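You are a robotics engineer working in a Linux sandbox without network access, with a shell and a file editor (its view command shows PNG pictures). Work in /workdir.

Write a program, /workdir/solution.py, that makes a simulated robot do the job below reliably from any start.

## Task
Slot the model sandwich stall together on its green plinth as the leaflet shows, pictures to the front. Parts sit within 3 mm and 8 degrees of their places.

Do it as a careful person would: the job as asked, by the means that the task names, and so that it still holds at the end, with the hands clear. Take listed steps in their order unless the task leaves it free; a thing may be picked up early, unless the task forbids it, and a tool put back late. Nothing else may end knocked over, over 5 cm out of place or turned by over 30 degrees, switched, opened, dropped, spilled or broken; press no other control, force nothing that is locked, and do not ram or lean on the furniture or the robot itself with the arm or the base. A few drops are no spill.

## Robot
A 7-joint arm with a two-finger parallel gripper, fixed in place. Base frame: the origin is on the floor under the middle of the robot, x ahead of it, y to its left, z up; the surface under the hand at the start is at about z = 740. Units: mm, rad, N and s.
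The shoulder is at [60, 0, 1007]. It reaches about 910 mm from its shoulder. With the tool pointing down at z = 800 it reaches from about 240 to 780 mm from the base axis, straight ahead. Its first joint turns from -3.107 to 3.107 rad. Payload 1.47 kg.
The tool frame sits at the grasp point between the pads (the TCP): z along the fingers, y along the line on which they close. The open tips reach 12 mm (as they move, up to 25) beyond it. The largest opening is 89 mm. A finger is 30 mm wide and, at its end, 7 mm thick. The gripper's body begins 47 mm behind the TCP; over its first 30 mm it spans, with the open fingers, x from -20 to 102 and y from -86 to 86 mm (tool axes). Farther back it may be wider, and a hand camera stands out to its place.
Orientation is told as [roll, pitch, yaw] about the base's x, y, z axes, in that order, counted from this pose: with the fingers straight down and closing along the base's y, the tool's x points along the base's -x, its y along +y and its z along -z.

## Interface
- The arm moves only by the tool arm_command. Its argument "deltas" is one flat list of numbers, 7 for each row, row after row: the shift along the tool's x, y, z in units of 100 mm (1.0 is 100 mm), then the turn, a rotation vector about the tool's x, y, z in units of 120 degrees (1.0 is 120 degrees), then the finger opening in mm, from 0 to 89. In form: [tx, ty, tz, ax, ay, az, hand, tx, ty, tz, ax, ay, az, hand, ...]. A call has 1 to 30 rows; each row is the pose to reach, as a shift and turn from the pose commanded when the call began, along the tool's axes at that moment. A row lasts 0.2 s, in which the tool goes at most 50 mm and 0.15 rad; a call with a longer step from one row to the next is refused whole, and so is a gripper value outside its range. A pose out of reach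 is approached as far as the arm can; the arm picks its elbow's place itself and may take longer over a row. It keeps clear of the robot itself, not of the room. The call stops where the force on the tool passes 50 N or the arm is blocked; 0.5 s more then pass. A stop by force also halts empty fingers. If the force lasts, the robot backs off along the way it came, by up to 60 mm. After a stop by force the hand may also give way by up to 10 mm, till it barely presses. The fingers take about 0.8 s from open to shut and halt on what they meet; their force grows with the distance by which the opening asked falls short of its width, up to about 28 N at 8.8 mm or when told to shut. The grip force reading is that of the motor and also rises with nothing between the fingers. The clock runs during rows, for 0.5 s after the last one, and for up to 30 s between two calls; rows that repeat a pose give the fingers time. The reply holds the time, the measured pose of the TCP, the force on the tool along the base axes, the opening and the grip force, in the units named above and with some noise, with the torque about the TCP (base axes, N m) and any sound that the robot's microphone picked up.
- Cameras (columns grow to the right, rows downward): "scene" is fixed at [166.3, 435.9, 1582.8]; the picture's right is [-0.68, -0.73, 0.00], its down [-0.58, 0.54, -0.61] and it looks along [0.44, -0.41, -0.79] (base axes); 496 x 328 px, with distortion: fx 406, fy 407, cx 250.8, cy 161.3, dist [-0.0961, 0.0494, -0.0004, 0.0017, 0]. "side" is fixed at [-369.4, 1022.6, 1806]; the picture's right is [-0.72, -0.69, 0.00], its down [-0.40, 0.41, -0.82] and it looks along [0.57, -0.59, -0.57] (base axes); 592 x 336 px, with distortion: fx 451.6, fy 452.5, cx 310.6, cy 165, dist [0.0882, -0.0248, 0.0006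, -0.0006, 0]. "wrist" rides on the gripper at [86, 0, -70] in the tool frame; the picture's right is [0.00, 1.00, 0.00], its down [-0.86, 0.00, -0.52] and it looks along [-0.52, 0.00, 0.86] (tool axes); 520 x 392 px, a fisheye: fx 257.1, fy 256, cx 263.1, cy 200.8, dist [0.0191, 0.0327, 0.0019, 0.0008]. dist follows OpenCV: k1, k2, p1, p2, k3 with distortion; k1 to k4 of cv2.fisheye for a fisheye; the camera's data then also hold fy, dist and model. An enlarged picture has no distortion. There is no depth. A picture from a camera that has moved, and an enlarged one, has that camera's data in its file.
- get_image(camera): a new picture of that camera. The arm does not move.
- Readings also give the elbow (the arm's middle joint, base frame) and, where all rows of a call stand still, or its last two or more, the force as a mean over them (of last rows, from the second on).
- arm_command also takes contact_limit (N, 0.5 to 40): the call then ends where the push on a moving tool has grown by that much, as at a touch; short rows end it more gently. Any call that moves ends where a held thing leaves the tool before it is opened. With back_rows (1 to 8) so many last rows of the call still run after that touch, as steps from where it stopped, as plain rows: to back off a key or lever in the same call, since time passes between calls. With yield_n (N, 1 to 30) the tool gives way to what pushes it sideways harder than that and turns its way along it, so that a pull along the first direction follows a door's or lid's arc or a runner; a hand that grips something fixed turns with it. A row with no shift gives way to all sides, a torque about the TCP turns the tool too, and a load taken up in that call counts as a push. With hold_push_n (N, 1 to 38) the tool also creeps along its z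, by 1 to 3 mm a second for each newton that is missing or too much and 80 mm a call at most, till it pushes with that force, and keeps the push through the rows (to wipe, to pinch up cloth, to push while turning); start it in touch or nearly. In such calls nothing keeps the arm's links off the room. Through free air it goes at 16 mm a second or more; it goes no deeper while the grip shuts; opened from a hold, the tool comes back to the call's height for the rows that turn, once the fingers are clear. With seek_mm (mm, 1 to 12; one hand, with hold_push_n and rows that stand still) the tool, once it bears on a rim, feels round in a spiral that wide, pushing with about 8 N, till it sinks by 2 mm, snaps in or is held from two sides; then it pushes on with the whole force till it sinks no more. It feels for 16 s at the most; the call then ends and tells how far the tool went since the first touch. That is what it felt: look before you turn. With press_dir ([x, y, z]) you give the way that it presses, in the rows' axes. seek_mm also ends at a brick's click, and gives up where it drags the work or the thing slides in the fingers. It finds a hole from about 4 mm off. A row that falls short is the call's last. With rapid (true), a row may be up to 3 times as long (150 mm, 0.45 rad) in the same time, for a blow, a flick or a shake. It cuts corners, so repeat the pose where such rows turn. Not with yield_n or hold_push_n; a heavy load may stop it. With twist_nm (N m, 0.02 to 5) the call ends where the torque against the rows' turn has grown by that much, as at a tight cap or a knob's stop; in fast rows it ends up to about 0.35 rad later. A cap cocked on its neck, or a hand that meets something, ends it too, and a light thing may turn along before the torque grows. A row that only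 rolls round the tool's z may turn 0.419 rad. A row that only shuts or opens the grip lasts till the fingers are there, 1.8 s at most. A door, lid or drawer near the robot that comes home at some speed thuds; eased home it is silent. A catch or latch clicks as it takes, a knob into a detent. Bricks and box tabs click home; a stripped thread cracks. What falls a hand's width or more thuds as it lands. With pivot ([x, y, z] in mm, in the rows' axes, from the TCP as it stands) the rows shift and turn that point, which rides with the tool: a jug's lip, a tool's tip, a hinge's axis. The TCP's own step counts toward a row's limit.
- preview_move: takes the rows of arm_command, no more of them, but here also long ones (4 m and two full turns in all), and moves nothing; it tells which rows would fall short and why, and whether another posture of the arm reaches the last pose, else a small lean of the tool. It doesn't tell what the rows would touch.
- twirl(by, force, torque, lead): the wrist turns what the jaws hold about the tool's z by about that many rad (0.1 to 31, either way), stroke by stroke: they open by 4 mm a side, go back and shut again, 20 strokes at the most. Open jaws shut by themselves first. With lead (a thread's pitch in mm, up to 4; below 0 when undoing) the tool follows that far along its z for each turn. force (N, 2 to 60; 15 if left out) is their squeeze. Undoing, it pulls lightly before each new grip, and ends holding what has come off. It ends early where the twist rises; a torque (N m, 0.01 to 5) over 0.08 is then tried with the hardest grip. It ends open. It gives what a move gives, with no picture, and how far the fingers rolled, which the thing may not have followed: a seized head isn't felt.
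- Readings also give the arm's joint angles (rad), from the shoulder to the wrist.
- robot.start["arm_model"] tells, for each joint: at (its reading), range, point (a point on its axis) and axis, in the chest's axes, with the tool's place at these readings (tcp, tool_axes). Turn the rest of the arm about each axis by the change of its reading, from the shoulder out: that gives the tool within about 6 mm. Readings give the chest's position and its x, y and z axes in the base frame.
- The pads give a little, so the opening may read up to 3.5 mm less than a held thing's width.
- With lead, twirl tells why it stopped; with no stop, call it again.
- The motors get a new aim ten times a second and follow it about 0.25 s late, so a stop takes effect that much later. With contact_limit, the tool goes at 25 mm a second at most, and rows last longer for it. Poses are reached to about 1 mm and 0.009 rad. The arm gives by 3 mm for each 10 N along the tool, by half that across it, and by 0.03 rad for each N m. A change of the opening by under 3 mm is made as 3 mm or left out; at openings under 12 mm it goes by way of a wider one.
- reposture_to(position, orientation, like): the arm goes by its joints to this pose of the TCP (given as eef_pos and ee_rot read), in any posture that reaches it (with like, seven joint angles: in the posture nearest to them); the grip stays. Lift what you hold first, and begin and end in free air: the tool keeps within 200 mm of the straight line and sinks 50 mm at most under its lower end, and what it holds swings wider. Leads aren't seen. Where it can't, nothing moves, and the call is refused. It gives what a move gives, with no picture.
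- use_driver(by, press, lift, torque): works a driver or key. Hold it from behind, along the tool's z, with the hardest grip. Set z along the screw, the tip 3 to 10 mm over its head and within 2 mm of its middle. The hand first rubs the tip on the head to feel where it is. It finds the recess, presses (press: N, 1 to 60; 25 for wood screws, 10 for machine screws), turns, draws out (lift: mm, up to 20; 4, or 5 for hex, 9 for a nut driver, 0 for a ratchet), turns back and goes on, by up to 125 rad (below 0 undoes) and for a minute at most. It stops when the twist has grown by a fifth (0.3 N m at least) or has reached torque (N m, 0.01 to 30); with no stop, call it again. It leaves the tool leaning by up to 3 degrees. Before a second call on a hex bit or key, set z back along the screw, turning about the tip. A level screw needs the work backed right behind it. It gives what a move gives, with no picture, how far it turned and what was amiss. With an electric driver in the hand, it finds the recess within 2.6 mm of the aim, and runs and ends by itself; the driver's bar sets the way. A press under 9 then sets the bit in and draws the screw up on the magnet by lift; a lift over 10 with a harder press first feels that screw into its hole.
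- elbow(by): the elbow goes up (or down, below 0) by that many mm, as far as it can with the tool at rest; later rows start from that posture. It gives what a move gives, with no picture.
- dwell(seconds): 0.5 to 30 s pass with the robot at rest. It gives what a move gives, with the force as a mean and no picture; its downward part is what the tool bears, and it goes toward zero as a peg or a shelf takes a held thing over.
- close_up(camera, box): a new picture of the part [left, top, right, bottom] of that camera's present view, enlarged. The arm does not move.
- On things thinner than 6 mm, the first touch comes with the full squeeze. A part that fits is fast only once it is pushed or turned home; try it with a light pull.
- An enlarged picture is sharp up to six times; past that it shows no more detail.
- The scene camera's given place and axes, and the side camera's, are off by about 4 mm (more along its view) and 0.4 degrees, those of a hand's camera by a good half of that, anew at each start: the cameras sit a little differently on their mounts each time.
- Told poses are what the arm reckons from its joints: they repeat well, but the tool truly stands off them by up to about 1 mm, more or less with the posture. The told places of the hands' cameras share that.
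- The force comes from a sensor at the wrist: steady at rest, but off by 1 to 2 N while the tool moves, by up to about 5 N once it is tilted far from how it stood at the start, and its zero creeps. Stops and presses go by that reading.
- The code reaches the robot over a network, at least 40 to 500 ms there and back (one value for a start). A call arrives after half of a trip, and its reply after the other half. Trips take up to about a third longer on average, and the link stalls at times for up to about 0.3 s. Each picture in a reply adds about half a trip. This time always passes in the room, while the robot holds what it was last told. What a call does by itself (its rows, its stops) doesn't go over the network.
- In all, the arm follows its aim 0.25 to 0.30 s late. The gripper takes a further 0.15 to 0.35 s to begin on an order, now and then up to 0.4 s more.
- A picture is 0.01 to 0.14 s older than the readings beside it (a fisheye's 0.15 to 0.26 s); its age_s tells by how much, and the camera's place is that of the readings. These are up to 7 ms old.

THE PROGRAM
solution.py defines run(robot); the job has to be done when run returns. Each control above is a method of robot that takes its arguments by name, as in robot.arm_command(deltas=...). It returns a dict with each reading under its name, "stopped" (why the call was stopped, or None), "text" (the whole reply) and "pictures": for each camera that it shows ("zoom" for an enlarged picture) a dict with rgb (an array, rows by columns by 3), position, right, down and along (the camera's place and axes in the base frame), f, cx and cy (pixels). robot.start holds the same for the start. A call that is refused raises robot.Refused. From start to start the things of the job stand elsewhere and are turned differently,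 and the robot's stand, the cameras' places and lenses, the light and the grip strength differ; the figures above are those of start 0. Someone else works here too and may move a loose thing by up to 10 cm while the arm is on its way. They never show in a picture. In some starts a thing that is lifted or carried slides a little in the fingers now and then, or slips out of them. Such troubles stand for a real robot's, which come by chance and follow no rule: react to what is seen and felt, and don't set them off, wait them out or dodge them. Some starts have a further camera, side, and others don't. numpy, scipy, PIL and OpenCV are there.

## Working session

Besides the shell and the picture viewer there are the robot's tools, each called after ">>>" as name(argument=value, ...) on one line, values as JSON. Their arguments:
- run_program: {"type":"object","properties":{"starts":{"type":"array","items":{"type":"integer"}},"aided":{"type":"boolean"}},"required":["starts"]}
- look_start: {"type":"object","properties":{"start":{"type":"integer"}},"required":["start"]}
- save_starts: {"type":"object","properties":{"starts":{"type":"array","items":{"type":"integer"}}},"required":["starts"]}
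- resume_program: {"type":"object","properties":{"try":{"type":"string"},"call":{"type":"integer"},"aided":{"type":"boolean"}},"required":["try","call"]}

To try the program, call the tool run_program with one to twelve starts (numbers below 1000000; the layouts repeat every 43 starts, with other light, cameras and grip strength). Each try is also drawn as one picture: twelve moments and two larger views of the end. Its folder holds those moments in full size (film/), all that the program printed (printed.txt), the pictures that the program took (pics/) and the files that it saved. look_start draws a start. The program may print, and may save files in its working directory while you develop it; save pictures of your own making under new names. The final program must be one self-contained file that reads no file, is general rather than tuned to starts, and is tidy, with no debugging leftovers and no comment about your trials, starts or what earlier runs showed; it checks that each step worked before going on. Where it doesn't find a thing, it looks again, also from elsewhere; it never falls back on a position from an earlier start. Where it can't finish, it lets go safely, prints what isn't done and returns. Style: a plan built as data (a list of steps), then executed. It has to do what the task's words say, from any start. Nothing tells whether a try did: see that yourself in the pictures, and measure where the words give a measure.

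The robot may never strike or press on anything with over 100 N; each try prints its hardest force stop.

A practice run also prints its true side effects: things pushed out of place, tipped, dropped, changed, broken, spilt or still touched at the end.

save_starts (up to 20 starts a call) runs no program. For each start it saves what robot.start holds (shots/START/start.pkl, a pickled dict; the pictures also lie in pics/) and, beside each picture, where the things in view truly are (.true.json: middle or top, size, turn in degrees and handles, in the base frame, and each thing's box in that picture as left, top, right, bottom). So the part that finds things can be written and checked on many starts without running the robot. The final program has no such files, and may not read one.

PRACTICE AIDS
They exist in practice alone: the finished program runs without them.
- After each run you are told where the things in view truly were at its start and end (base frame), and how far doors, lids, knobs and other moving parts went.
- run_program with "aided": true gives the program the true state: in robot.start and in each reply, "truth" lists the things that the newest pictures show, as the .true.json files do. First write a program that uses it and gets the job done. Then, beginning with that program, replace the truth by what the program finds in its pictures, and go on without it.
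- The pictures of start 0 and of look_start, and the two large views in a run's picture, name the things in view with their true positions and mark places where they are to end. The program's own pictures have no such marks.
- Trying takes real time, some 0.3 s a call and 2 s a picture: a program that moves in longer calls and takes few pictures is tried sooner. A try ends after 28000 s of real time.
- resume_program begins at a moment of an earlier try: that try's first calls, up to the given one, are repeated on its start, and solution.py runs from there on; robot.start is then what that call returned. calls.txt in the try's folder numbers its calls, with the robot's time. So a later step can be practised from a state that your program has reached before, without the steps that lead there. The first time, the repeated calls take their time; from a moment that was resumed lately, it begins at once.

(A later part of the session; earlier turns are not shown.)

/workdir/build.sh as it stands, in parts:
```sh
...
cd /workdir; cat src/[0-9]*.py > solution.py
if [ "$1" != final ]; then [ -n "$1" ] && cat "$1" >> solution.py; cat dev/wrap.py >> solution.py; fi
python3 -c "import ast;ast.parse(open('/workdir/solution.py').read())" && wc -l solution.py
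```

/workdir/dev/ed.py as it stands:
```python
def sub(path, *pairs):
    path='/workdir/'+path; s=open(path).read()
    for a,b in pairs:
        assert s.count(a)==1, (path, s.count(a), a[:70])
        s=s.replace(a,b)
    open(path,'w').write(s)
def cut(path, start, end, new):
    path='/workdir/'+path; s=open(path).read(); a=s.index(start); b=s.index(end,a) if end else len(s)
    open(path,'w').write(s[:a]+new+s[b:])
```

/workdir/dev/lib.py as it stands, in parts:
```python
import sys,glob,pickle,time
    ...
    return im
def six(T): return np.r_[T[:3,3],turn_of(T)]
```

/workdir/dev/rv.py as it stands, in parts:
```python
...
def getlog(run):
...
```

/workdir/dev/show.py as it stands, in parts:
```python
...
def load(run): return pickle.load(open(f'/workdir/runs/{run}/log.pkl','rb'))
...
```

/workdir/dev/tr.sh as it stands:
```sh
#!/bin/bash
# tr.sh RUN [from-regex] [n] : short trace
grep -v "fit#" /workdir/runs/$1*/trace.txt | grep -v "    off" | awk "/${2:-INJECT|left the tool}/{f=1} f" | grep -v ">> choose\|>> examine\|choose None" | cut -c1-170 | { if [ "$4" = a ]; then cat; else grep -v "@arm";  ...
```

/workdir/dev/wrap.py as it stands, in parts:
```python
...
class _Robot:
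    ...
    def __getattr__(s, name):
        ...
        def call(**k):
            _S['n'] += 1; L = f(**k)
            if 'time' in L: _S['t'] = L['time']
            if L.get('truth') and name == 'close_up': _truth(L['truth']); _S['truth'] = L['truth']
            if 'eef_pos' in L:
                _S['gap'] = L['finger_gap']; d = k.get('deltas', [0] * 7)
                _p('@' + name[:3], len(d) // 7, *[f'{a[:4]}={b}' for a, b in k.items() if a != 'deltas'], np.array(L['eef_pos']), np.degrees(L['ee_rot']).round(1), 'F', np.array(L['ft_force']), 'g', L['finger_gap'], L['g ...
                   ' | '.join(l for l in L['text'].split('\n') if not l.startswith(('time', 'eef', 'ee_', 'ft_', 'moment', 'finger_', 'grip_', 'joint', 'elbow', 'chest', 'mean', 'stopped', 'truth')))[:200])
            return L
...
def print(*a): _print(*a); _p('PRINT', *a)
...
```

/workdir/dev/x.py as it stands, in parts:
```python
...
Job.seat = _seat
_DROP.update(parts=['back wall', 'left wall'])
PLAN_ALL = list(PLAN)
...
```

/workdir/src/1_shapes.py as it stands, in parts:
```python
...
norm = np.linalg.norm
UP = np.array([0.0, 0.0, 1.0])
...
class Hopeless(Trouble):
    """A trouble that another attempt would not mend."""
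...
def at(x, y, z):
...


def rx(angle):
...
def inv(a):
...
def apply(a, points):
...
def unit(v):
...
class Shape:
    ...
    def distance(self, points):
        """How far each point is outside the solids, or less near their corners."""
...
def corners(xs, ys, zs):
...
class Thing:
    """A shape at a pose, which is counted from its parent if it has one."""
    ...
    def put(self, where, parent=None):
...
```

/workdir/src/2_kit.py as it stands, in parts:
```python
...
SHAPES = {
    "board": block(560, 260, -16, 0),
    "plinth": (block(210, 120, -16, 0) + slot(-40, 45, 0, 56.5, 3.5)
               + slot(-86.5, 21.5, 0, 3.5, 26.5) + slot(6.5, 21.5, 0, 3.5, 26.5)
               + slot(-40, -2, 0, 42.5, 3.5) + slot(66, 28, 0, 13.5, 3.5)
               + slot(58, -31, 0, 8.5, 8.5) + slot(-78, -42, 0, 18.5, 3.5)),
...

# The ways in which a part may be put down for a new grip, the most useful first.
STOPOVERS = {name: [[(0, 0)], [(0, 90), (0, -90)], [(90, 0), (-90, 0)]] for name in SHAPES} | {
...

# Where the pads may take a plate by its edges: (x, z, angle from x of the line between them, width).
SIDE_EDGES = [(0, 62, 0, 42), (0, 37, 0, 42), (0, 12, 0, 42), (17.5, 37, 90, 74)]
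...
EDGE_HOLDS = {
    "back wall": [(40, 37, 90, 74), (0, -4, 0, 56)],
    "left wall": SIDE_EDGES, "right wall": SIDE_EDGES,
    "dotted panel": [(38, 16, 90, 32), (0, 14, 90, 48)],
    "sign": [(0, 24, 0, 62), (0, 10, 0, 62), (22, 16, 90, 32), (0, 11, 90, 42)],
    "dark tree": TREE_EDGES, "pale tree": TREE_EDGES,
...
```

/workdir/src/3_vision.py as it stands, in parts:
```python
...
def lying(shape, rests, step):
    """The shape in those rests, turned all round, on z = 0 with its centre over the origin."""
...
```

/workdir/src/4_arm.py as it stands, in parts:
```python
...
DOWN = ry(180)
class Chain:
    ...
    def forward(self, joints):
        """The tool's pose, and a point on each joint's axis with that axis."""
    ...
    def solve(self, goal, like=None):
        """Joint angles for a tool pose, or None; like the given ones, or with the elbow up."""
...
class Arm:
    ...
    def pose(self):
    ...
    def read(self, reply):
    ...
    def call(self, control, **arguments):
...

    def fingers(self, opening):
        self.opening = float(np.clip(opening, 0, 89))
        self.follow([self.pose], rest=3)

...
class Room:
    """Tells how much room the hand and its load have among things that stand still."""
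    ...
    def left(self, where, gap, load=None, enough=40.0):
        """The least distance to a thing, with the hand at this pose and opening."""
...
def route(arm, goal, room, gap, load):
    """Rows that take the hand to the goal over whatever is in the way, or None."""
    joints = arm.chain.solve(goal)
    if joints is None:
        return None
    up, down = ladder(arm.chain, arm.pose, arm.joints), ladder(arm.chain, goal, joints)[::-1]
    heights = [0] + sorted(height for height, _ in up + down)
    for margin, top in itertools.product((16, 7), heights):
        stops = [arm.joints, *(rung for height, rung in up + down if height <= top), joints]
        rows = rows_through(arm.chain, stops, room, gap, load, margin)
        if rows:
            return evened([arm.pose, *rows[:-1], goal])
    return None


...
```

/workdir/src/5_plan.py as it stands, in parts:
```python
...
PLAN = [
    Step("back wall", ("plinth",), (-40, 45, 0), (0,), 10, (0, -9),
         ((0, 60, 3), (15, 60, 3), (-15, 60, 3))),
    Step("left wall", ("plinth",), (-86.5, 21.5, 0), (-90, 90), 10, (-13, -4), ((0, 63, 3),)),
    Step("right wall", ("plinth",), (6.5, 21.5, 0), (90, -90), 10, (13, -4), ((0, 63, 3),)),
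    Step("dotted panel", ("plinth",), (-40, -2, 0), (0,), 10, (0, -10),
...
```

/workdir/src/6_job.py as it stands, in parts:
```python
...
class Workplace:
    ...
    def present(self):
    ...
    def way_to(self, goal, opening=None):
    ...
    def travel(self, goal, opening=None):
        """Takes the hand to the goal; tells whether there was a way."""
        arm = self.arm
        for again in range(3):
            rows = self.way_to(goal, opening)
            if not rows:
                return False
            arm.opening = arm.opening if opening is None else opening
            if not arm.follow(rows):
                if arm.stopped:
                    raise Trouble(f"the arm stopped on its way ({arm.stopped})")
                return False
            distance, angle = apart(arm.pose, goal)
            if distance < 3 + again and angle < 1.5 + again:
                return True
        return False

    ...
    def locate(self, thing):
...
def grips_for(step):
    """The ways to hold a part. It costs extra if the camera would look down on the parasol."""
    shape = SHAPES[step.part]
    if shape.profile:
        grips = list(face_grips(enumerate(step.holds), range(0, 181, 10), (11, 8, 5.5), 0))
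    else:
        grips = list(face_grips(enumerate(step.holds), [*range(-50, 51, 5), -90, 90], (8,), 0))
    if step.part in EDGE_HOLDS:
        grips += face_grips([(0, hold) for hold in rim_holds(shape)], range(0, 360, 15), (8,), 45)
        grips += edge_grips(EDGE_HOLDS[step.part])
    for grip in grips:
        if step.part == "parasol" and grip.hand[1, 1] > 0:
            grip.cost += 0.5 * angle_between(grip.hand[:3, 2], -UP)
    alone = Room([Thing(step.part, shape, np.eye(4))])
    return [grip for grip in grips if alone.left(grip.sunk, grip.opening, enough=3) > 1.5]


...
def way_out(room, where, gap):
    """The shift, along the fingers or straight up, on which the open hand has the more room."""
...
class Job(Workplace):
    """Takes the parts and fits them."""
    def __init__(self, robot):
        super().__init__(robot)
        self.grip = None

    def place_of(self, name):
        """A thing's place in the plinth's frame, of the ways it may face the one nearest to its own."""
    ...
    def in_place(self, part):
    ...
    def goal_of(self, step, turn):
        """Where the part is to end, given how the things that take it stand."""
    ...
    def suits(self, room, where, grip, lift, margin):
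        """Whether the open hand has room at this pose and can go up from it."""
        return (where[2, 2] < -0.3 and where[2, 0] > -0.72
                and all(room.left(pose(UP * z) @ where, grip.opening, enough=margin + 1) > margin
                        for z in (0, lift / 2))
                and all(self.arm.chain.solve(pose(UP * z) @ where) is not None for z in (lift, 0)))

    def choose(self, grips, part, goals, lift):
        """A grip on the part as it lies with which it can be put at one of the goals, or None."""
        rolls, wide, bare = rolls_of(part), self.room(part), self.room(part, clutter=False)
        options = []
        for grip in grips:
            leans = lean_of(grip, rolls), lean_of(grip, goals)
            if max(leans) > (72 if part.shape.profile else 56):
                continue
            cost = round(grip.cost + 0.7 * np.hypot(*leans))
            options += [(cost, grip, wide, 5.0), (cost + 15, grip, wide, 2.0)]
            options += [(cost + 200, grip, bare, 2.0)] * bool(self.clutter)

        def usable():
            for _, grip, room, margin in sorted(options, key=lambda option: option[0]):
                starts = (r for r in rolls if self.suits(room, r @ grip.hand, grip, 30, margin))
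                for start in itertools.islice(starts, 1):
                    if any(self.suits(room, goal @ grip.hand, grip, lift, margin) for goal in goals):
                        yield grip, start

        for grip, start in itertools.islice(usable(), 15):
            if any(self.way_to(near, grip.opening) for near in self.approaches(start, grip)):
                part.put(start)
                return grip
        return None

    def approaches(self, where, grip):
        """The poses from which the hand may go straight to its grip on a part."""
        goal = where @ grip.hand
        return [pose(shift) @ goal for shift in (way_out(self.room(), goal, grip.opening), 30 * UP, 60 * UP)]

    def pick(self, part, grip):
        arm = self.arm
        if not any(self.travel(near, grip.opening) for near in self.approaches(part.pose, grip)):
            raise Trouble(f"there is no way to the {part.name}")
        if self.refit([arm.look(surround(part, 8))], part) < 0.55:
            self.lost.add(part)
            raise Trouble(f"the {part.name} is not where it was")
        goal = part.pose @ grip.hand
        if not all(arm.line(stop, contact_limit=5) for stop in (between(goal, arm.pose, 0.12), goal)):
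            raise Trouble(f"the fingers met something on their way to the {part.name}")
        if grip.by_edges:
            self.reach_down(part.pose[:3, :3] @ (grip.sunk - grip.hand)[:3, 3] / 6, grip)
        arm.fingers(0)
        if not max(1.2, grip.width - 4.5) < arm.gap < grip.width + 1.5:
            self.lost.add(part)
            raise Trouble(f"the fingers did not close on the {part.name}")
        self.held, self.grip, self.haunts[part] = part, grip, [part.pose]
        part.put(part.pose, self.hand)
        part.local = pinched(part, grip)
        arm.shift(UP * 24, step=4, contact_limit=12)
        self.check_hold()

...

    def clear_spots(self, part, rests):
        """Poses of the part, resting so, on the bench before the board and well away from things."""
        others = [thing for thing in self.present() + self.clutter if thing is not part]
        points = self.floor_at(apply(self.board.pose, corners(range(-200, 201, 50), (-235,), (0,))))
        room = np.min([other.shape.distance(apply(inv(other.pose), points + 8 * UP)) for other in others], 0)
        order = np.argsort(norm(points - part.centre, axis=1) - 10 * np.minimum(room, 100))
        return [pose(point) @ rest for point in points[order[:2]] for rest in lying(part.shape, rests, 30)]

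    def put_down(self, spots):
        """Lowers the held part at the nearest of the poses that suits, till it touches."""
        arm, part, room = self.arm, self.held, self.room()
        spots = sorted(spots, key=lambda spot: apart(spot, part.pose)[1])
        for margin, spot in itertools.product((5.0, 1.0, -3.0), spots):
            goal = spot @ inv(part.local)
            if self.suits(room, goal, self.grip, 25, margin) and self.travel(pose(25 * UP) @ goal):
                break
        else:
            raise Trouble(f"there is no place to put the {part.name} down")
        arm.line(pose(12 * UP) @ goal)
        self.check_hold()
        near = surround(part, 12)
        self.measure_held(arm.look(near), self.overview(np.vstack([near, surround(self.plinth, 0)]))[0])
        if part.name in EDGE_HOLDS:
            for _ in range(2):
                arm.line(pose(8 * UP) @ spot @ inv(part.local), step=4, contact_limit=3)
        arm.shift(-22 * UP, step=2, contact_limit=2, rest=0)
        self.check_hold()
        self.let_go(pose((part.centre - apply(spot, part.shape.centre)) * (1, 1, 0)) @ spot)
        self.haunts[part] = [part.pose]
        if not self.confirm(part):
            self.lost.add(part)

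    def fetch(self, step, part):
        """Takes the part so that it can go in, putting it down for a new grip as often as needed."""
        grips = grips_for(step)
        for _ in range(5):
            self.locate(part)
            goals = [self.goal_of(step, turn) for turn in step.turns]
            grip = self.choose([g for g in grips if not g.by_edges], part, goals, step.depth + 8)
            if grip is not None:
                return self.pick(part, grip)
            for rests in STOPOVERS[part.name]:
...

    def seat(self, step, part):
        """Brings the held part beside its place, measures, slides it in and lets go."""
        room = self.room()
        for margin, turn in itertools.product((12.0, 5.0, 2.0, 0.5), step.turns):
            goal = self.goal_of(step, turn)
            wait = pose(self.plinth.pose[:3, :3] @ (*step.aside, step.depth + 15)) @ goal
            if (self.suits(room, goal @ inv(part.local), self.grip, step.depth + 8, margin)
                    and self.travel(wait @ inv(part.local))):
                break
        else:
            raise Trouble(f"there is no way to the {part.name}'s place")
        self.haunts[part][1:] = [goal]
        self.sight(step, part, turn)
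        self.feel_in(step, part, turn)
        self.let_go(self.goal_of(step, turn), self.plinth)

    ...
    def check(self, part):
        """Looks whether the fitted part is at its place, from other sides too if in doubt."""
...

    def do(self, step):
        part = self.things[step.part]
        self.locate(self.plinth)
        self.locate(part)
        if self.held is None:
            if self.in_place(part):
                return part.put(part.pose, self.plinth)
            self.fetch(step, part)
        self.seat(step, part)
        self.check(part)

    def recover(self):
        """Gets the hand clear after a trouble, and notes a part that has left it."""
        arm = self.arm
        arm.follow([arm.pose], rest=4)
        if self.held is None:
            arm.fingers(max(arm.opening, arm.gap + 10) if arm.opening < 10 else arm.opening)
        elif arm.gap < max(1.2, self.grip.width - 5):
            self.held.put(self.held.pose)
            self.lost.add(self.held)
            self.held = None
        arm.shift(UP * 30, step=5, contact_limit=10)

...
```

View /workdir/runs/025_start16/film.png

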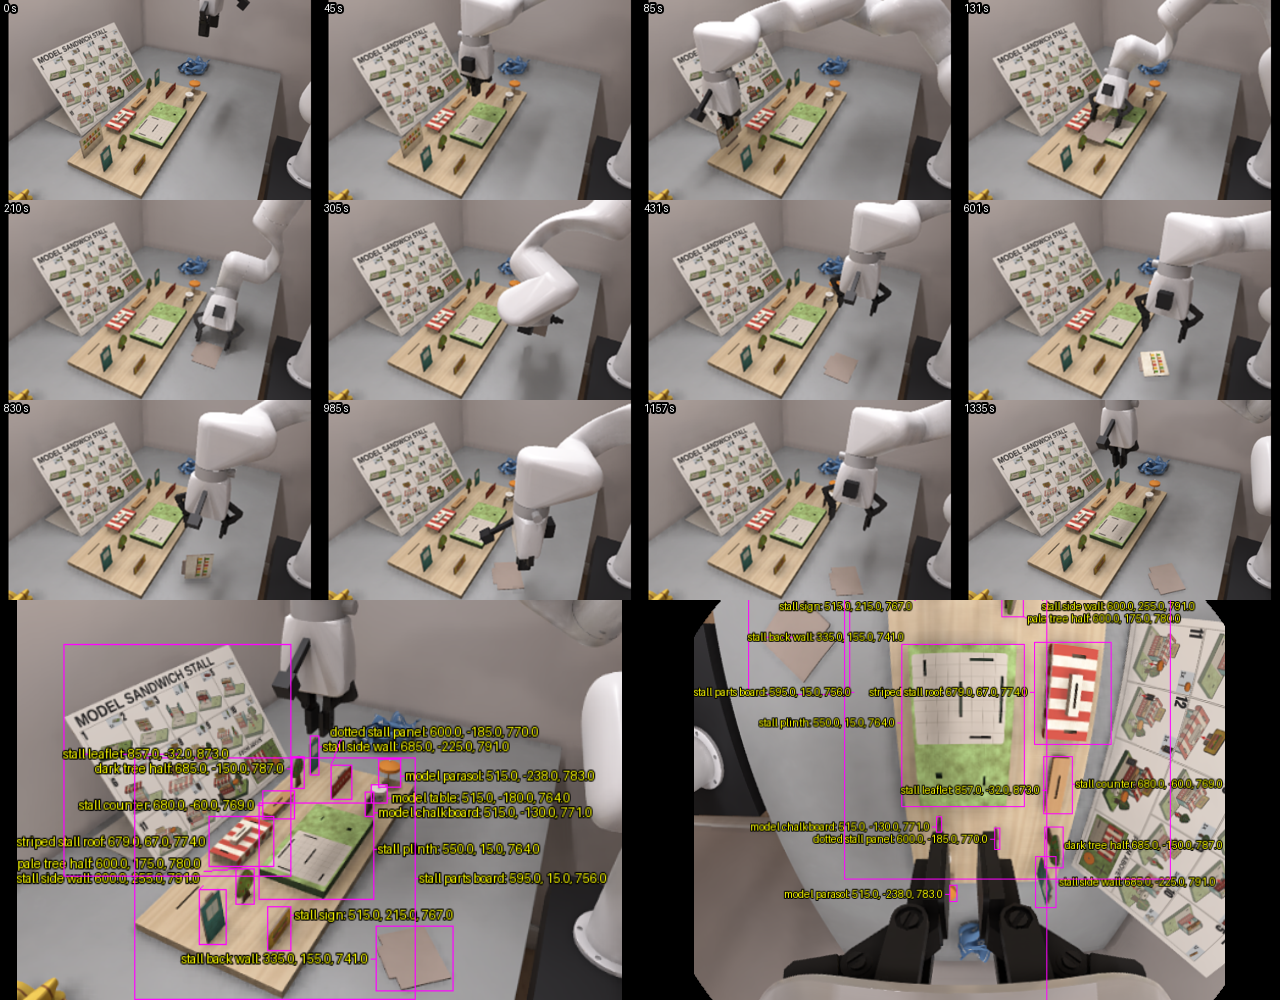

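```bash
cd /workdir/dev; cat > f1.py <<'E'
from rv import *
L=getlog('025_start16'); f=L['fits'][-1]; P=f['post'][0]; print(f['shown'],f['q'],f['call'])
st=pickle.load(open('/workdir/shots/16/start.pkl','rb'))
class R: start=st
job=Job(R)
for n,t in job.things.items(): t.put(P.get(n))
arm=job.arm; arm.hand.local=P['hand']; arm.joints=arm.chain.solve(arm.pose); arm.gap=85.9
part=job.things['back wall']; print(six(part.pose),part.centre)
g=[g for g in grips_for(PLAN[0]) if norm(six(g.hand@DOWN)-[-53.42,0,27.6,0,-105,0])<0.5][0]
for near in job.approaches(part.pose,g):
    rows=job.way_to(near,g.opening); print('near',six(near),rows and len(rows))
    if rows:
        room=job.room()
        for r in rows[:14]: print(r[:3,3],np.degrees(Rotation.from_matrix(r[:3,:3]@DOWN[:3,:3].T).as_euler('xyz')),round(room.left(r,86),1),round(room.left(r,13),1))
        break
E
python3 f1.py
```

```text
['back wall'] 0.7334244655136891 467
[ 387.96  131.09  788.12  110.32   29.65 -110.27] [360.29 115.02 788.11]
near [372.99 122.5  880.17 168.65  45.4  -22.16] 10
[362.35  85.38 908.79] [ -1.47  -0.87 -96.64] 40.0 40.0
[363.88  89.79 906.11] [  -2.65   -2.02 -103.09] 40.0 37.7
[365.37  94.25 903.21] [  -3.53   -3.47 -109.51] 40.0 36.7
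[366.8   98.74 900.09] [  -4.06   -5.16 -115.92] 40.0 34.4
[368.17 103.26 896.73] [  -4.2    -7.03 -122.33] 40.0 32.4
[369.46 107.81 893.15] [  -3.92   -8.99 -128.77] 40.0 28.9
[370.66 112.39 889.33] [  -3.19  -10.97 -135.26] 38.6 25.0
[371.76 116.98 885.29] [  -2.    -12.89 -141.83] 37.3 21.1
[372.76 121.58 881.02] [  -0.34  -14.65 -148.5 ] 40.0 16.6
[372.99 122.5  880.17] [   0.06  -14.99 -149.88] 40.0 15.6
```

```bash
cd /workdir; ls runs/025_start16 | head; tail -8 runs/025_start16/calls.txt | cut -c1-300; ls runs/025_start16/pics | tail -3; cat runs/025_start16/pics/$(ls runs/025_start16/pics | grep json | tail -1) | head -c 600; cp solution.py /tmp/sol_keep.py; cat > solution.py <<'E'
def run(robot):
    print(robot.start.keys())
    r = robot.dwell(seconds=0.5)
    print(r["joint angles"], r["elbow"], r["eef_pos"])
E
```

```text
calls.txt
film
film.png
log.pkl
pics
printed.txt
solution.py
trace.txt
466 1287.9 s arm_command
467 1288.4 s close_up
468 1318.7 s arm_command
469 1321.1 s arm_command
470 1322.9 s arm_command
471 1325.4 s arm_command
472 1333.0 s arm_command
473 1334.5 s arm_command
514_zoom.png
522_zoom.json
522_zoom.png
{"position": [361.4, 166.7, 981.3], "right": [1.0, -0.0025, -0.0008], "down": [-0.0017, -0.8553, 0.5182], "along": [-0.002, -0.5182, -0.8553], "f": 809.5, "cx": 263.9, "cy": 483.4, "age_s": 0.21}
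```

>>> resume_program(try="025_start16", call=466, aided=true)

```text
start 16: the program ran to its end; ended at 1290 s after 1 calls; force stops 0; side effects: none; picture: runs/026_start16/film.png
truly, at the start (base frame, mm): stall back wall middle [685.0, 215.0, 788.0], turned -90.0 degrees; stall side wall middle [600.0, 255.0, 791.0], turned -90.0 degrees; stall side wall middle [685.0, -225.0, 791.0], turned -90.0 degrees; dotted stall panel middle [600.0, -185.0, 770.0], turned -90.0 degrees; model chalkboard middle [515.0, -130.0, 771.0], turned -90.0 degrees; dark tree half middle [685.0, -150.0, 787.0], turned -90.0 degrees; stall counter middle [680.0, -60.0, 769.0], turned -90.0 degrees; striped stall roof middle [679.0, 67.0, 774.0], turned -90.0 degrees; stall sign middle [515.0, 215.0, 767.0], turned -90.0 degrees; pale tree half middle [600.0, 175.0, 780.0], turned -90.0 degrees; model table middle [515.0, -180.0, 764.0], turned -90.0 degrees; model parasol middle [515.0, -238.0, 783.0], turned -90.0 degrees; stall plinth middle [550.0, 15.0, 764.0], turned -90.0 degrees; stall parts board middle [595.0, 15.0, 756.0], turned -90.0 degrees
truly, at the end (base frame, mm): stall back wall middle [359.0, 114.0, 788.0], turned -61.0 degrees; stall side wall middle [600.0, 255.0, 791.0], turned -90.0 degrees; stall side wall middle [685.0, -225.0, 791.0], turned -90.0 degrees; dotted stall panel middle [600.0, -185.0, 770.0], turned -90.0 degrees; model chalkboard middle [515.0, -130.0, 771.0], turned -90.0 degrees; dark tree half middle [685.0, -150.0, 787.0], turned -90.0 degrees; stall counter middle [680.0, -60.0, 769.0], turned -90.0 degrees; striped stall roof middle [679.0, 67.0, 774.0], turned -90.0 degrees; stall sign middle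 [515.0, 215.0, 767.0], turned -90.0 degrees; pale tree half middle [600.0, 175.0, 780.0], turned -90.0 degrees; model table middle [515.0, -180.0, 764.0], turned -90.0 degrees; model parasol middle [515.0, -238.0, 783.0], turned -90.0 degrees; stall plinth middle [550.0, 15.0, 764.0], turned -90.0 degrees; stall parts board middle [595.0, 15.0, 756.0], turned -90.0 degrees
dict_keys(['stopped', 'text', 'time', 'eef_pos', 'ee_rot', 'ft_force', 'mean force', 'moment', 'finger_gap', 'grip_force', 'joint angles', 'elbow', "joints allow a turn about the tool's z of", 'chest position', 'chest axes', 'truth', 'pictures', 'arm_model'])
[-1.592, 1.136, 2.075, 2.578, -0.929, 1.452, -0.508] [101.0, -255.9, 1153.1] [360.8, 80.8, 910.8]
```

```bash
cd /workdir/dev; python3 - <<'E'
from ed import *
cut('src/2_kit.py','# The ways in which a part may be put down','# Where the pads may take a plate','''# The ways in which a part may be put down on the bench for a new grip. A plate is rather
# leant against the board's edge, by this many degrees.
STOPOVERS = {name: [(90, 0), (-90, 0)] for name in SHAPES} | {
    "counter": [(0, 0)], "roof": [(-9, 0)], "table": [(0, -100)], "parasol": [(0, -67)]}
LEAN = 8

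''')
sub('src/4_arm.py',
 ("itertools.product((16, 7), heights)","itertools.product((16, 7, 2.5), heights)"),
 ('''    def fingers(self, opening):''','''    def raise_elbow(self):
        """Brings the elbow back on top if it has drifted to one side."""
        shoulder, elbow, wrist = self.chain.forward(self.joints)[1][1::2]
        if abs((elbow - shoulder) @ unit(np.cross(UP, wrist - shoulder))) > 70:
            self.read(self.call("elbow", by=200))

    def fingers(self, opening):'''),
)
sub('src/6_job.py',
 ('''        for again in range(3):
            rows = self.way_to''','''        for again in range(3):
            arm.raise_elbow()
            rows = self.way_to'''),
 ("[*range(-50, 51, 5), -90, 90]","range(-50, 51, 5)"),
 ('''        self.grip = None

''','''        self.grip, self.stopover = None, []

'''),
 ('''        """Whether the open hand has room at this pose and can go up from it."""
''','''        """Whether the hand has room to open and close at this pose and can go up from it."""
        states = (0, grip.opening), (lift / 2, grip.opening), (0, grip.width)
'''),
 ('''                and all(room.left(pose(UP * z) @ where, grip.opening, enough=margin + 1) > margin
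                        for z in (0, lift / 2))
''','''                and all(room.left(pose(UP * z) @ where, gap, enough=margin + 1) > margin
                        for z, gap in states)
'''),
 ("self.approaches(start, grip))","self.approaches(part, start, grip))"),
 ("self.approaches(part.pose, grip))","self.approaches(part, part.pose, grip))"),
 ("        self.held, self.grip, self.haunts[part] = part, grip, [part.pose]\n","        self.held, self.grip, self.haunts[part] = part, grip, [part.pose]\n"),
)
cut('src/6_job.py','    def approaches(','    def pick(','''    def approaches(self, part, where, grip):
        """The poses, with the part not yet between the fingers, from which the hand may go straight to it."""
        goal, alone = where @ grip.hand, Room([Thing(part.name, part.shape, where)])
        for shift in (way_out(self.room(), goal, grip.opening), 30 * UP, 60 * UP):
            nears = [pose(shift * share) @ goal for share in (1, 1.4, 1.8)]
            yield next((near for near in nears if alone.left(near, 0) > 5), nears[-1])

''')
cut('src/6_job.py','    def clear_spots(','    def put_down(','''    def stopovers(self, part):
        """Lists of poses at which the part may be put down for a new grip, the most useful first."""
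        others = [thing for thing in self.present() + self.clutter if thing is not part]
        board, shape = self.board.pose, part.shape

        def roomiest(y, count):
            points = apply(board, corners(range(-225, 226, 75), (y,), (-16,)))
            room = np.min([other.shape.distance(apply(inv(other.pose), points + 24 * UP))
                           for other in others if other is not self.board], 0)
            order = np.argsort(norm(points - part.centre, axis=1) - 10 * np.minimum(room, 60))
            return [pose(point - board[:3, 3]) @ board for point in points[order[:count]]]

        for spins in ((0,), (90, -90)) if part.name in EDGE_HOLDS else ():
            feet = roomiest(-129.5 - 16 * np.tan(np.radians(LEAN)), 3)
            yield [foot @ rx(-LEAN) @ at(0, -1.5, 0) @ rest for foot in feet
                   for rest in lying(shape, [(0, spin) for spin in spins], 180)]
        yield [foot @ rest for foot in roomiest(-235, 2) for rest in lying(shape, STOPOVERS[part.name], 30)]

''')
cut('src/6_job.py','        self.haunts[part] = [part.pose]\n        if not self.confirm','    def seat(','''        self.haunts[part] = [part.pose]
        self.lost.add(part)

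    def fetch(self, step, part):
        """Takes the part so that it can go in, or else so that it can be put down for a new grip."""
        grips, goals = grips_for(step), [self.goal_of(step, turn) for turn in step.turns]
        for self.stopover in itertools.chain([[]], self.stopovers(part)):
            grip = self.choose(grips, part, self.stopover or goals, 25 if self.stopover else step.depth + 8)
            if grip is not None:
                return self.pick(part, grip)
        raise Hopeless(f"there is no way to hold the {part.name}")

''')
cut('src/6_job.py','    def do(self, step):','    def recover(','''    def do(self, step):
        """Does a step, from whatever state its part is in."""
        part = self.things[step.part]
        for _ in range(5):
            self.locate(self.plinth)
            self.locate(part)
            if self.held is None and self.in_place(part):
                return part.put(part.pose, self.plinth)
            if self.held is None:
                self.fetch(step, part)
            if not self.stopover:
                self.seat(step, part)
                return self.check(part)
            self.put_down(self.stopover)
        raise Hopeless(f"no grip on the {part.name} lets it go in")

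''')
sub('dev/wrap.py',("'g', L['finger_gap'], L['grip_force'],","'g', L['finger_gap'], L['grip_force'], 'j3', L['joint angles'][2],"),
 ("""'stopped', 'truth')))""","""'stopped', 'truth', 'stops so')))"""))
E
cd ..; ./build.sh dev/x.py
```

```text
1933 solution.py
```

>>> run_program(starts=[2,10,16], aided=true)

```text
start 2: the program ran to its end; ended at 128 s after 46 calls; force stops 0; side effects: none; picture: runs/027_start2/film.png
truly, at the start (base frame, mm): stall back wall middle [685.0, 265.0, 788.0], turned -90.0 degrees; stall side wall middle [600.0, 305.0, 791.0], turned -90.0 degrees; stall side wall middle [685.0, -175.0, 791.0], turned -90.0 degrees; dotted stall panel middle [600.0, -135.0, 770.0], turned -90.0 degrees; model chalkboard middle [515.0, -80.0, 771.0], turned -90.0 degrees; dark tree half middle [685.0, -100.0, 787.0], turned -90.0 degrees; stall counter middle [680.0, -10.0, 769.0], turned -90.0 degrees; striped stall roof middle [679.0, 117.0, 774.0], turned -90.0 degrees; stall sign middle [515.0, 265.0, 767.0], turned -90.0 degrees; pale tree half middle [600.0, 225.0, 780.0], turned -90.0 degrees; model table middle [515.0, -130.0, 764.0], turned -90.0 degrees; model parasol middle [515.0, -188.0, 783.0], turned -90.0 degrees; blue napkin middle [594.0, -408.0, 764.0], its own corners [[649.0, -351.0, 779.0], [585.0, -361.0, 753.0], [542.0, -510.0, 773.0], [672.0, -435.0, 754.0]], 25% lying open; stall plinth middle [550.0, 65.0, 764.0], turned -90.0 degrees
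truly, at the end (base frame, mm): stall back wall middle [644.0, 254.0, 757.0], turned -90.0 degrees; stall side wall middle [600.0, 305.0, 791.0], turned -90.0 degrees; stall side wall middle [685.0, -175.0, 791.0], turned -90.0 degrees; dotted stall panel middle [600.0, -135.0, 770.0], turned -90.0 degrees; model chalkboard middle [515.0, -80.0, 771.0], turned -90.0 degrees; dark tree half middle [685.0, -100.0, 787.0], turned -90.0 degrees; stall counter middle [680.0, -10.0, 769.0], turned -90.0 degrees; striped stall roof middle [679.0, 117.0, 774.0], turned -90.0 degrees; stall sign middle [515.0, 265.0, 767.0], turned -90.0 degrees; pale tree half middle [600.0, 225.0, 780.0], turned -90.0 degrees; model table middle [515.0, -130.0, 764.0], turned -90.0 degrees; model parasol middle [515.0, -188.0, 783.0], turned -90.0 degrees; stall plinth middle [550.0, 65.0, 764.0], turned -90.0 degrees; stall parts board middle [595.0, 65.0, 756.0], turned -90.0 degrees; stall leaflet middle [861.0, 67.0, 873.0], turned -93.0 degrees
Trouble: the arm stopped on its way (dropped for practice).
Trouble: there is no way to hold the back wall.
FAILED back wall
calls 46 time 128.0 pics 15 cpu 24

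start 10: the program ran to its end; ended at 522 s after 205 calls; force stops 0; side effects: none; picture: runs/027_start10/film.png
truly, at the start (base frame, mm): stall back wall middle [735.0, 265.0, 788.0], turned -90.0 degrees; stall side wall middle [650.0, 305.0, 791.0], turned -90.0 degrees; stall side wall middle [735.0, -175.0, 791.0], turned -90.0 degrees; dotted stall panel middle [650.0, -135.0, 770.0], turned -90.0 degrees; model chalkboard middle [565.0, -80.0, 771.0], turned -90.0 degrees; dark tree half middle [735.0, -100.0, 787.0], turned -90.0 degrees; stall counter middle [730.0, -10.0, 769.0], turned -90.0 degrees; striped stall roof middle [729.0, 117.0, 774.0], turned -90.0 degrees; stall sign middle [565.0, 265.0, 767.0], turned -90.0 degrees; pale tree half middle [650.0, 225.0, 780.0], turned -90.0 degrees; model table middle [565.0, -130.0, 764.0], turned -90.0 degrees; model parasol middle [565.0, -188.0, 783.0], turned -90.0 degrees; stall plinth middle [600.0, 65.0, 764.0], turned -90.0 degrees
truly, at the end (base frame, mm): stall back wall middle [528.0, 292.0, 767.0], turned 179.0 degrees; stall side wall middle [650.0, 305.0, 791.0], turned -90.0 degrees; stall side wall middle [735.0, -175.0, 791.0], turned -90.0 degrees; dotted stall panel middle [650.0, -135.0, 770.0], turned -90.0 degrees; model chalkboard middle [565.0, -80.0, 771.0], turned -90.0 degrees; dark tree half middle [735.0, -100.0, 787.0], turned -90.0 degrees; stall counter middle [730.0, -10.0, 769.0], turned -90.0 degrees; striped stall roof middle [729.0, 117.0, 774.0], turned -90.0 degrees; stall sign middle [566.0, 266.0, 767.0], turned -90.0 degrees; pale tree half middle [650.0, 225.0, 780.0], turned -90.0 degrees; model table middle [565.0, -130.0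, 764.0], turned -90.0 degrees; model parasol middle [565.0, -188.0, 783.0], turned -90.0 degrees; stall plinth middle [600.0, 65.0, 764.0], turned -90.0 degrees; stall parts board middle [645.0, 65.0, 756.0], turned -90.0 degrees; stall leaflet middle [903.0, 46.0, 873.0], turned -90.0 degrees
Trouble: the arm stopped on its way (dropped for practice).
Trouble: the back wall is not where it was.
Trouble: no grip on the back wall lets it go in.
FAILED back wall
calls 205 time 521.6 pics 59 cpu 110

start 16: the program ran to its end; ended at 437 s after 161 calls; force stops 0; side effects: none; picture: runs/027_start16/film.png
truly, at the start (base frame, mm): stall back wall middle [685.0, 215.0, 788.0], turned -90.0 degrees; stall side wall middle [600.0, 255.0, 791.0], turned -90.0 degrees; stall side wall middle [685.0, -225.0, 791.0], turned -90.0 degrees; dotted stall panel middle [600.0, -185.0, 770.0], turned -90.0 degrees; model chalkboard middle [515.0, -130.0, 771.0], turned -90.0 degrees; dark tree half middle [685.0, -150.0, 787.0], turned -90.0 degrees; stall counter middle [680.0, -60.0, 769.0], turned -90.0 degrees; striped stall roof middle [679.0, 67.0, 774.0], turned -90.0 degrees; stall sign middle [515.0, 215.0, 767.0], turned -90.0 degrees; pale tree half middle [600.0, 175.0, 780.0], turned -90.0 degrees; model table middle [515.0, -180.0, 764.0], turned -90.0 degrees; model parasol middle [515.0, -238.0, 783.0], turned -90.0 degrees; stall plinth middle [550.0, 15.0, 764.0], turned -90.0 degrees; stall parts board middle [595.0, 15.0, 756.0], turned -90.0 degrees
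truly, at the end (base frame, mm): stall back wall middle [477.0, 242.0, 766.0], turned 0.0 degrees; stall side wall middle [600.0, 255.0, 791.0], turned -90.0 degrees; stall side wall middle [685.0, -225.0, 791.0], turned -90.0 degrees; dotted stall panel middle [600.0, -185.0, 770.0], turned -90.0 degrees; model chalkboard middle [515.0, -130.0, 771.0], turned -90.0 degrees; dark tree half middle [685.0, -150.0, 787.0], turned -90.0 degrees; stall counter middle [680.0, -60.0, 769.0], turned -90.0 degrees; striped stall roof middle [679.0, 67.0, 774.0], turned -90.0 degrees; stall sign middle [516.0, 215.0, 767.0], turned -90.0 degrees; pale tree half middle [600.0, 175.0, 780.0], turned -90.0 degrees; model table middle [515.0, -180.0, 764.0], turned -90.0 degrees; model parasol middle [515.0, -238.0, 783.0], turned -90.0 degrees; stall plinth middle [550.0, 15.0, 764.0], turned -90.0 degrees; stall parts board middle [595.0, 15.0, 756.0], turned -90.0 degrees; stall leaflet middle [857.0, -32.0, 873.0], turned -92.0 degrees
Trouble: the arm stopped on its way (dropped for practice).
Trouble: no grip on the back wall lets it go in.
FAILED back wall
calls 161 time 437.3 pics 46 cpu 77
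```

```bash
cd /workdir; for s in 10 16; do dev/tr.sh 027_start$s INJECT 400 | grep -v "PATTERN\|TRUTH.*right\|>> find\|<< examine" | cut -c1-120 | head -44; done;  grep -A14 -m1 ">> put_down" runs/027_start16/trace.txt | cut -c1-170
```

```text
[33 79] INJECT DROP back wall [635.07 103.68 829.1 ]
[34 81] PRINT Trouble: the arm stopped on its way (dropped for practice).
[34 81] >> recover
[45 107] << find (array([678.87,  99.31, 776.44]), 87, []) cpu 18.2
[45 107] << choose (array([ 40.28, -26.78,  37.  ,  86.39,  29.75,  29.75]), 74) cpu 0.5
[45 107] >> pick back wall
[54 136] >> put_down 
[55 138] @elb 1 by=200 [683.2  58.  820.1] [  3.8  37.8 -87.1] F [ 0.3 -0.2  0.4] g 74.0 28.2 j3 0.468  out of reach, ap
[59 148]    TRUTH back wall* true[517. 292. 799.] y-6.0 t89 err[ 0.4 -2.3  0.8]
[60 148]    TRUTH back wall* true[517. 292. 799.] y-6.0 t89 err[ 0.2 -2.4  1.2]
[63 154]    let go: off [ 0.72 -0.12  0.   -0.04 -0.13  0.04]
[72 175] << find (array([526.25, 289.37, 766.74]), 90, []) cpu 11.7
[72 175] << choose (array([ 45.66, -26.05,  37.  ,  83.21,  40.58,  40.58]), 74) cpu 0.6
[72 175] >> pick back wall
[75 193]    TRUTH back wall true[445. 294. 741.] y4.0 t90 err[81.3 -4.6 25.7]
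[75 193] PRINT Trouble: the back wall is not where it was.
[75 193] >> recover
[85 215] << find (array([444.01, 292.5 , 742.11]), 90, []) cpu 9.1
[85 215] << choose (array([-40.28, -26.78,  37.  ,  86.39, -29.75, -29.75]), 74) cpu 0.3
[85 215] >> pick back wall
[94 244] >> put_down 
[99 263]    TRUTH back wall* true[516. 291. 798.] y179.0 t90 err[ 1.2 -1.3  1.8]
[100 263]    TRUTH back wall* true[516. 291. 798.] y179.0 t90 err[ 0.8 -1.8  2. ]
[103 268]    let go: off [ 1.09  0.3   0.    0.28 -0.08  0.47]
[112 290] << find (array([525.77, 290.22, 766.54]), 90, []) cpu 11.0
[112 290] << choose (array([-45.66, -26.05,  37.  ,  83.21, -40.58, -40.58]), 74) cpu 0.5
[112 290] >> pick back wall
[120 315] >> put_down 
[123 323]    TRUTH back wall* true[515. 292. 797.] y173.0 t91 err[ 2.  -2.8  2.8]
[124 323]    TRUTH back wall* true[515. 292. 797.] y173.0 t91 err[ 1.6 -2.8  2.8]
[127 328]    let go: off [ 0.64  0.16  0.    0.13 -0.06  0.12]
[136 349] << find (array([527.66, 291.48, 767.11]), 90, []) cpu 10.8
[136 349] << choose (array([-45.66, -26.05,  37.  ,  83.21, -40.58, -40.58]), 74) cpu 0.5
[136 349] >> pick back wall
[144 374] >> put_down 
[147 382]    TRUTH back wall* true[516. 292. 798.] y173.0 t91 err[ 1.5 -1.8  2.6]
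[148 382]    TRUTH back wall* true[516. 292. 798.] y173.0 t91 err[ 1.5 -2.3  2.8]
[151 387]    let go: off [ 0.46 -0.1   0.   -0.28 -0.13  0.32]
[160 408] << find (array([526.24, 291.1 , 766.9 ]), 90, []) cpu 11.3
[160 408] << choose (array([-45.66, -26.05,  37.  ,  83.21, -40.58, -40.58]), 74) cpu 0.6
[160 408] >> pick back wall
[168 434] >> put_down 
[171 442]    TRUTH back wall* true[515. 292. 797.] y170.0 t91 err[ 2.2 -2.4  3. ]
[172 442]    TRUTH back wall* true[515. 292. 797.] y170.0 t91 err[ 2.4 -2.5  2.8]
[33 88] INJECT DROP back wall [585.66  54.76 843.97]
[34 90] PRINT Trouble: the arm stopped on its way (dropped for practice).
[34 90] >> recover
[43 111] << find (array([589.59,  67.83, 773.33]), 90, []) cpu 10.2
[43 111] << choose (array([ 40.28,  26.78,  37.  ,  36.28, 105.38, 105.38]), 74) cpu 0.4
[43 111] >> pick back wall
[51 135] >> put_down 
[55 147]    TRUTH back wall* true[468. 165. 800.] y-5.0 t91 err[ 0.4  0.2 -0.3]
[56 147]    TRUTH back wall* true[468. 165. 800.] y-5.0 t91 err[ 0.2  0.4 -0.2]
[59 154]    let go: off [ 1.29  0.15  0.   -0.   -0.39  0.32]
[68 180] << find (array([476.37, 164.89, 765.66]), 90, []) cpu 12.7
[68 180] << choose (array([45.66, 26.05, 37.  , 46.91, 96.18, 96.18]), 74) cpu 0.5
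[68 180] >> pick back wall
[76 208] >> put_down 
[79 216]    TRUTH back wall* true[467. 239. 795.] y3.0 t89 err[0.7 1.3 4.4]
[80 216]    TRUTH back wall* true[467. 239. 795.] y3.0 t89 err[0.9 1.3 4.1]
[83 223]    let go: off [-2.92 -0.33  0.    0.16 -0.08  0.2 ]
[92 247] << find (array([475.31, 238.84, 765.59]), 90, []) cpu 9.9
[92 247] << choose (array([45.66, 26.05, 37.  , 46.91, 96.18, 96.18]), 74) cpu 0.4
[92 247] >> pick back wall
[100 273] >> put_down 
[103 281]    TRUTH back wall* true[467. 240. 799.] y-3.0 t90 err[1.2 0.4 0.8]
[104 281]    TRUTH back wall* true[467. 240. 799.] y-3.0 t90 err[1.1 0.2 0.8]
[107 288]    let go: off [ 0.89  0.04  0.   -0.15  0.01  0.21]
[116 312] << find (array([479.01, 241.08, 766.47]), 90, []) cpu 11.1
[116 312] << choose (array([45.66, 26.05, 37.  , 46.91, 96.18, 96.18]), 74) cpu 0.4
[116 312] >> pick back wall
[124 339] >> put_down 
[127 347]    TRUTH back wall* true[466. 240. 796.] y-6.0 t91 err[ 2.6 -0.3  3.2]
[128 347]    TRUTH back wall* true[466. 240. 796.] y-6.0 t91 err[ 2.4 -0.5  3.6]
[131 354]    let go: off [ 0.76  0.1   0.   -0.01 -0.02  0.19]
[140 377] << find (array([479.43, 241.5 , 766.7 ]), 90, []) cpu 11.5
[140 377] << choose (array([45.66, 26.05, 37.  , 46.91, 96.18, 96.18]), 74) cpu 0.4
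[140 377] >> pick back wall
[148 405] >> put_down 
[151 413]    TRUTH back wall* true[466. 241. 798.] y-9.0 t91 err[1.4 0.2 2. ]
[152 413]    TRUTH back wall* true[467. 241. 798.] y-9.0 t91 err[ 0.7 -0.   1.9]
[155 420]    let go: off [ 0.71 -0.12  0.   -0.37 -0.14 -0.16]
[157 425] PRINT Trouble: no grip on the back wall lets it go in.
[157 425] >> recover
[160 432] PRINT FAILED back wall
[161 437] PRINT calls 161 time 437.3 pics 46 cpu 77
[51 135] >> put_down 
[52 142] @arm 30 [452.3 161.1 888.7] [ -0.1  44.4 179.8] F [ 0.   0.1 -0.6] g 74.1 27.8 j3 0.239  
[53 145] @arm 7 [452.3 158.6 857.7] [  -0.2   44.4 -179.7] F [ 0.2  0.4 -0.2] g 74.1 27.6 j3 0.225  
[54 147] @arm 4 [452.8 159.9 845.5] [   0.2   44.  -180. ] F [-0.4 -0.2  0. ] g 74.1 28.1 j3 0.232  
[55 147]    TRUTH back wall* true[468. 165. 800.] y-5.0 t91 err[ 0.4  0.2 -0.3]
[56 147]    TRUTH back wall* true[468. 165. 800.] y-5.0 t91 err[ 0.2  0.4 -0.2]
[56 147]   fit#28 v[17] q=1.00 scene:[-0.24 -0.26  0.01 -0.   -0.   -0.01]
[56 147]   fit#29 v[16, 17] q=0.88 back wall:[-0.01 -0.32 -0.08 -0.02 -0.2   0.1 ]
[56 147]   fit#30 v[16, 17] q=0.88 back wall:[ 3.53  0.18  0.02 -0.02 -0.19  0.06]
[56 147]   fit#31 v[16, 17] q=0.72 back wall:[ 1.36  0.53  0.05  0.05 -0.08 -1.23]
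[57 150] @arm 4 cont=3 [451.5 160.5 840.5] [   0.8   44.2 -179.5] F [ 0.3 -0.3 -0.3] g 74.1 28.0 j3 0.237  
[58 152] @arm 3 cont=3 [453.1 159.5 841.7] [ -0.2  44.5 179.9] F [ 0.3 -0.2 -0.3] g 74.1 27.7 j3 0.232  
[59 154] @arm 11 cont=2 [453.  159.3 834.1] [ -0.1  44.5 179.9] F [0.  0.2 0. ] g 74.1 27.9 j3 0.234 stopped in row 6: the force on the tool changed by as much a 
[59 154]    let go: off [ 1.29  0.15  0.   -0.   -0.39  0.32]
[60 156] @arm 4 [453.1 159.2 834.2] [ -0.2  44.4 179.9] F [ 0.   0.1 -0.1] g 85.9 0.0 j3 0.232  
```

```bash
cd /workdir/dev; python3 rv.py 027_start16 3 520 $(grep "fit#" ../runs/027_start16/trace.txt | grep "^\[80 " | sed 's/.*fit#\([0-9]*\).*/\1/' | sed -n '2p;3p;4p' | awk '{print $1".0", $1".1"}' ); grep "^\[80 " ../runs/027_start16/trace.txt | cut -c1-160
```

```text
[80 216]    TRUTH back wall* true[467. 239. 795.] y3.0 t89 err[0.9 1.3 4.1]
[80 216]   fit#54 v[24] q=1.00 scene:[ 0.04  0.08 -0.    0.   -0.   -0.01]
[80 216]   fit#55 v[23, 24] q=0.81 back wall:[-0.7  -1.57 -0.03  0.11  0.01 -2.  ]
[80 216]   fit#56 v[23, 24] q=0.87 back wall:[-1.07 -0.85  0.    0.11  0.05 -1.96]
[80 216]   fit#57 v[23, 24] q=0.89 back wall:[ 0.38 -0.22  0.01  0.1  -0.01 -1.93]
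```

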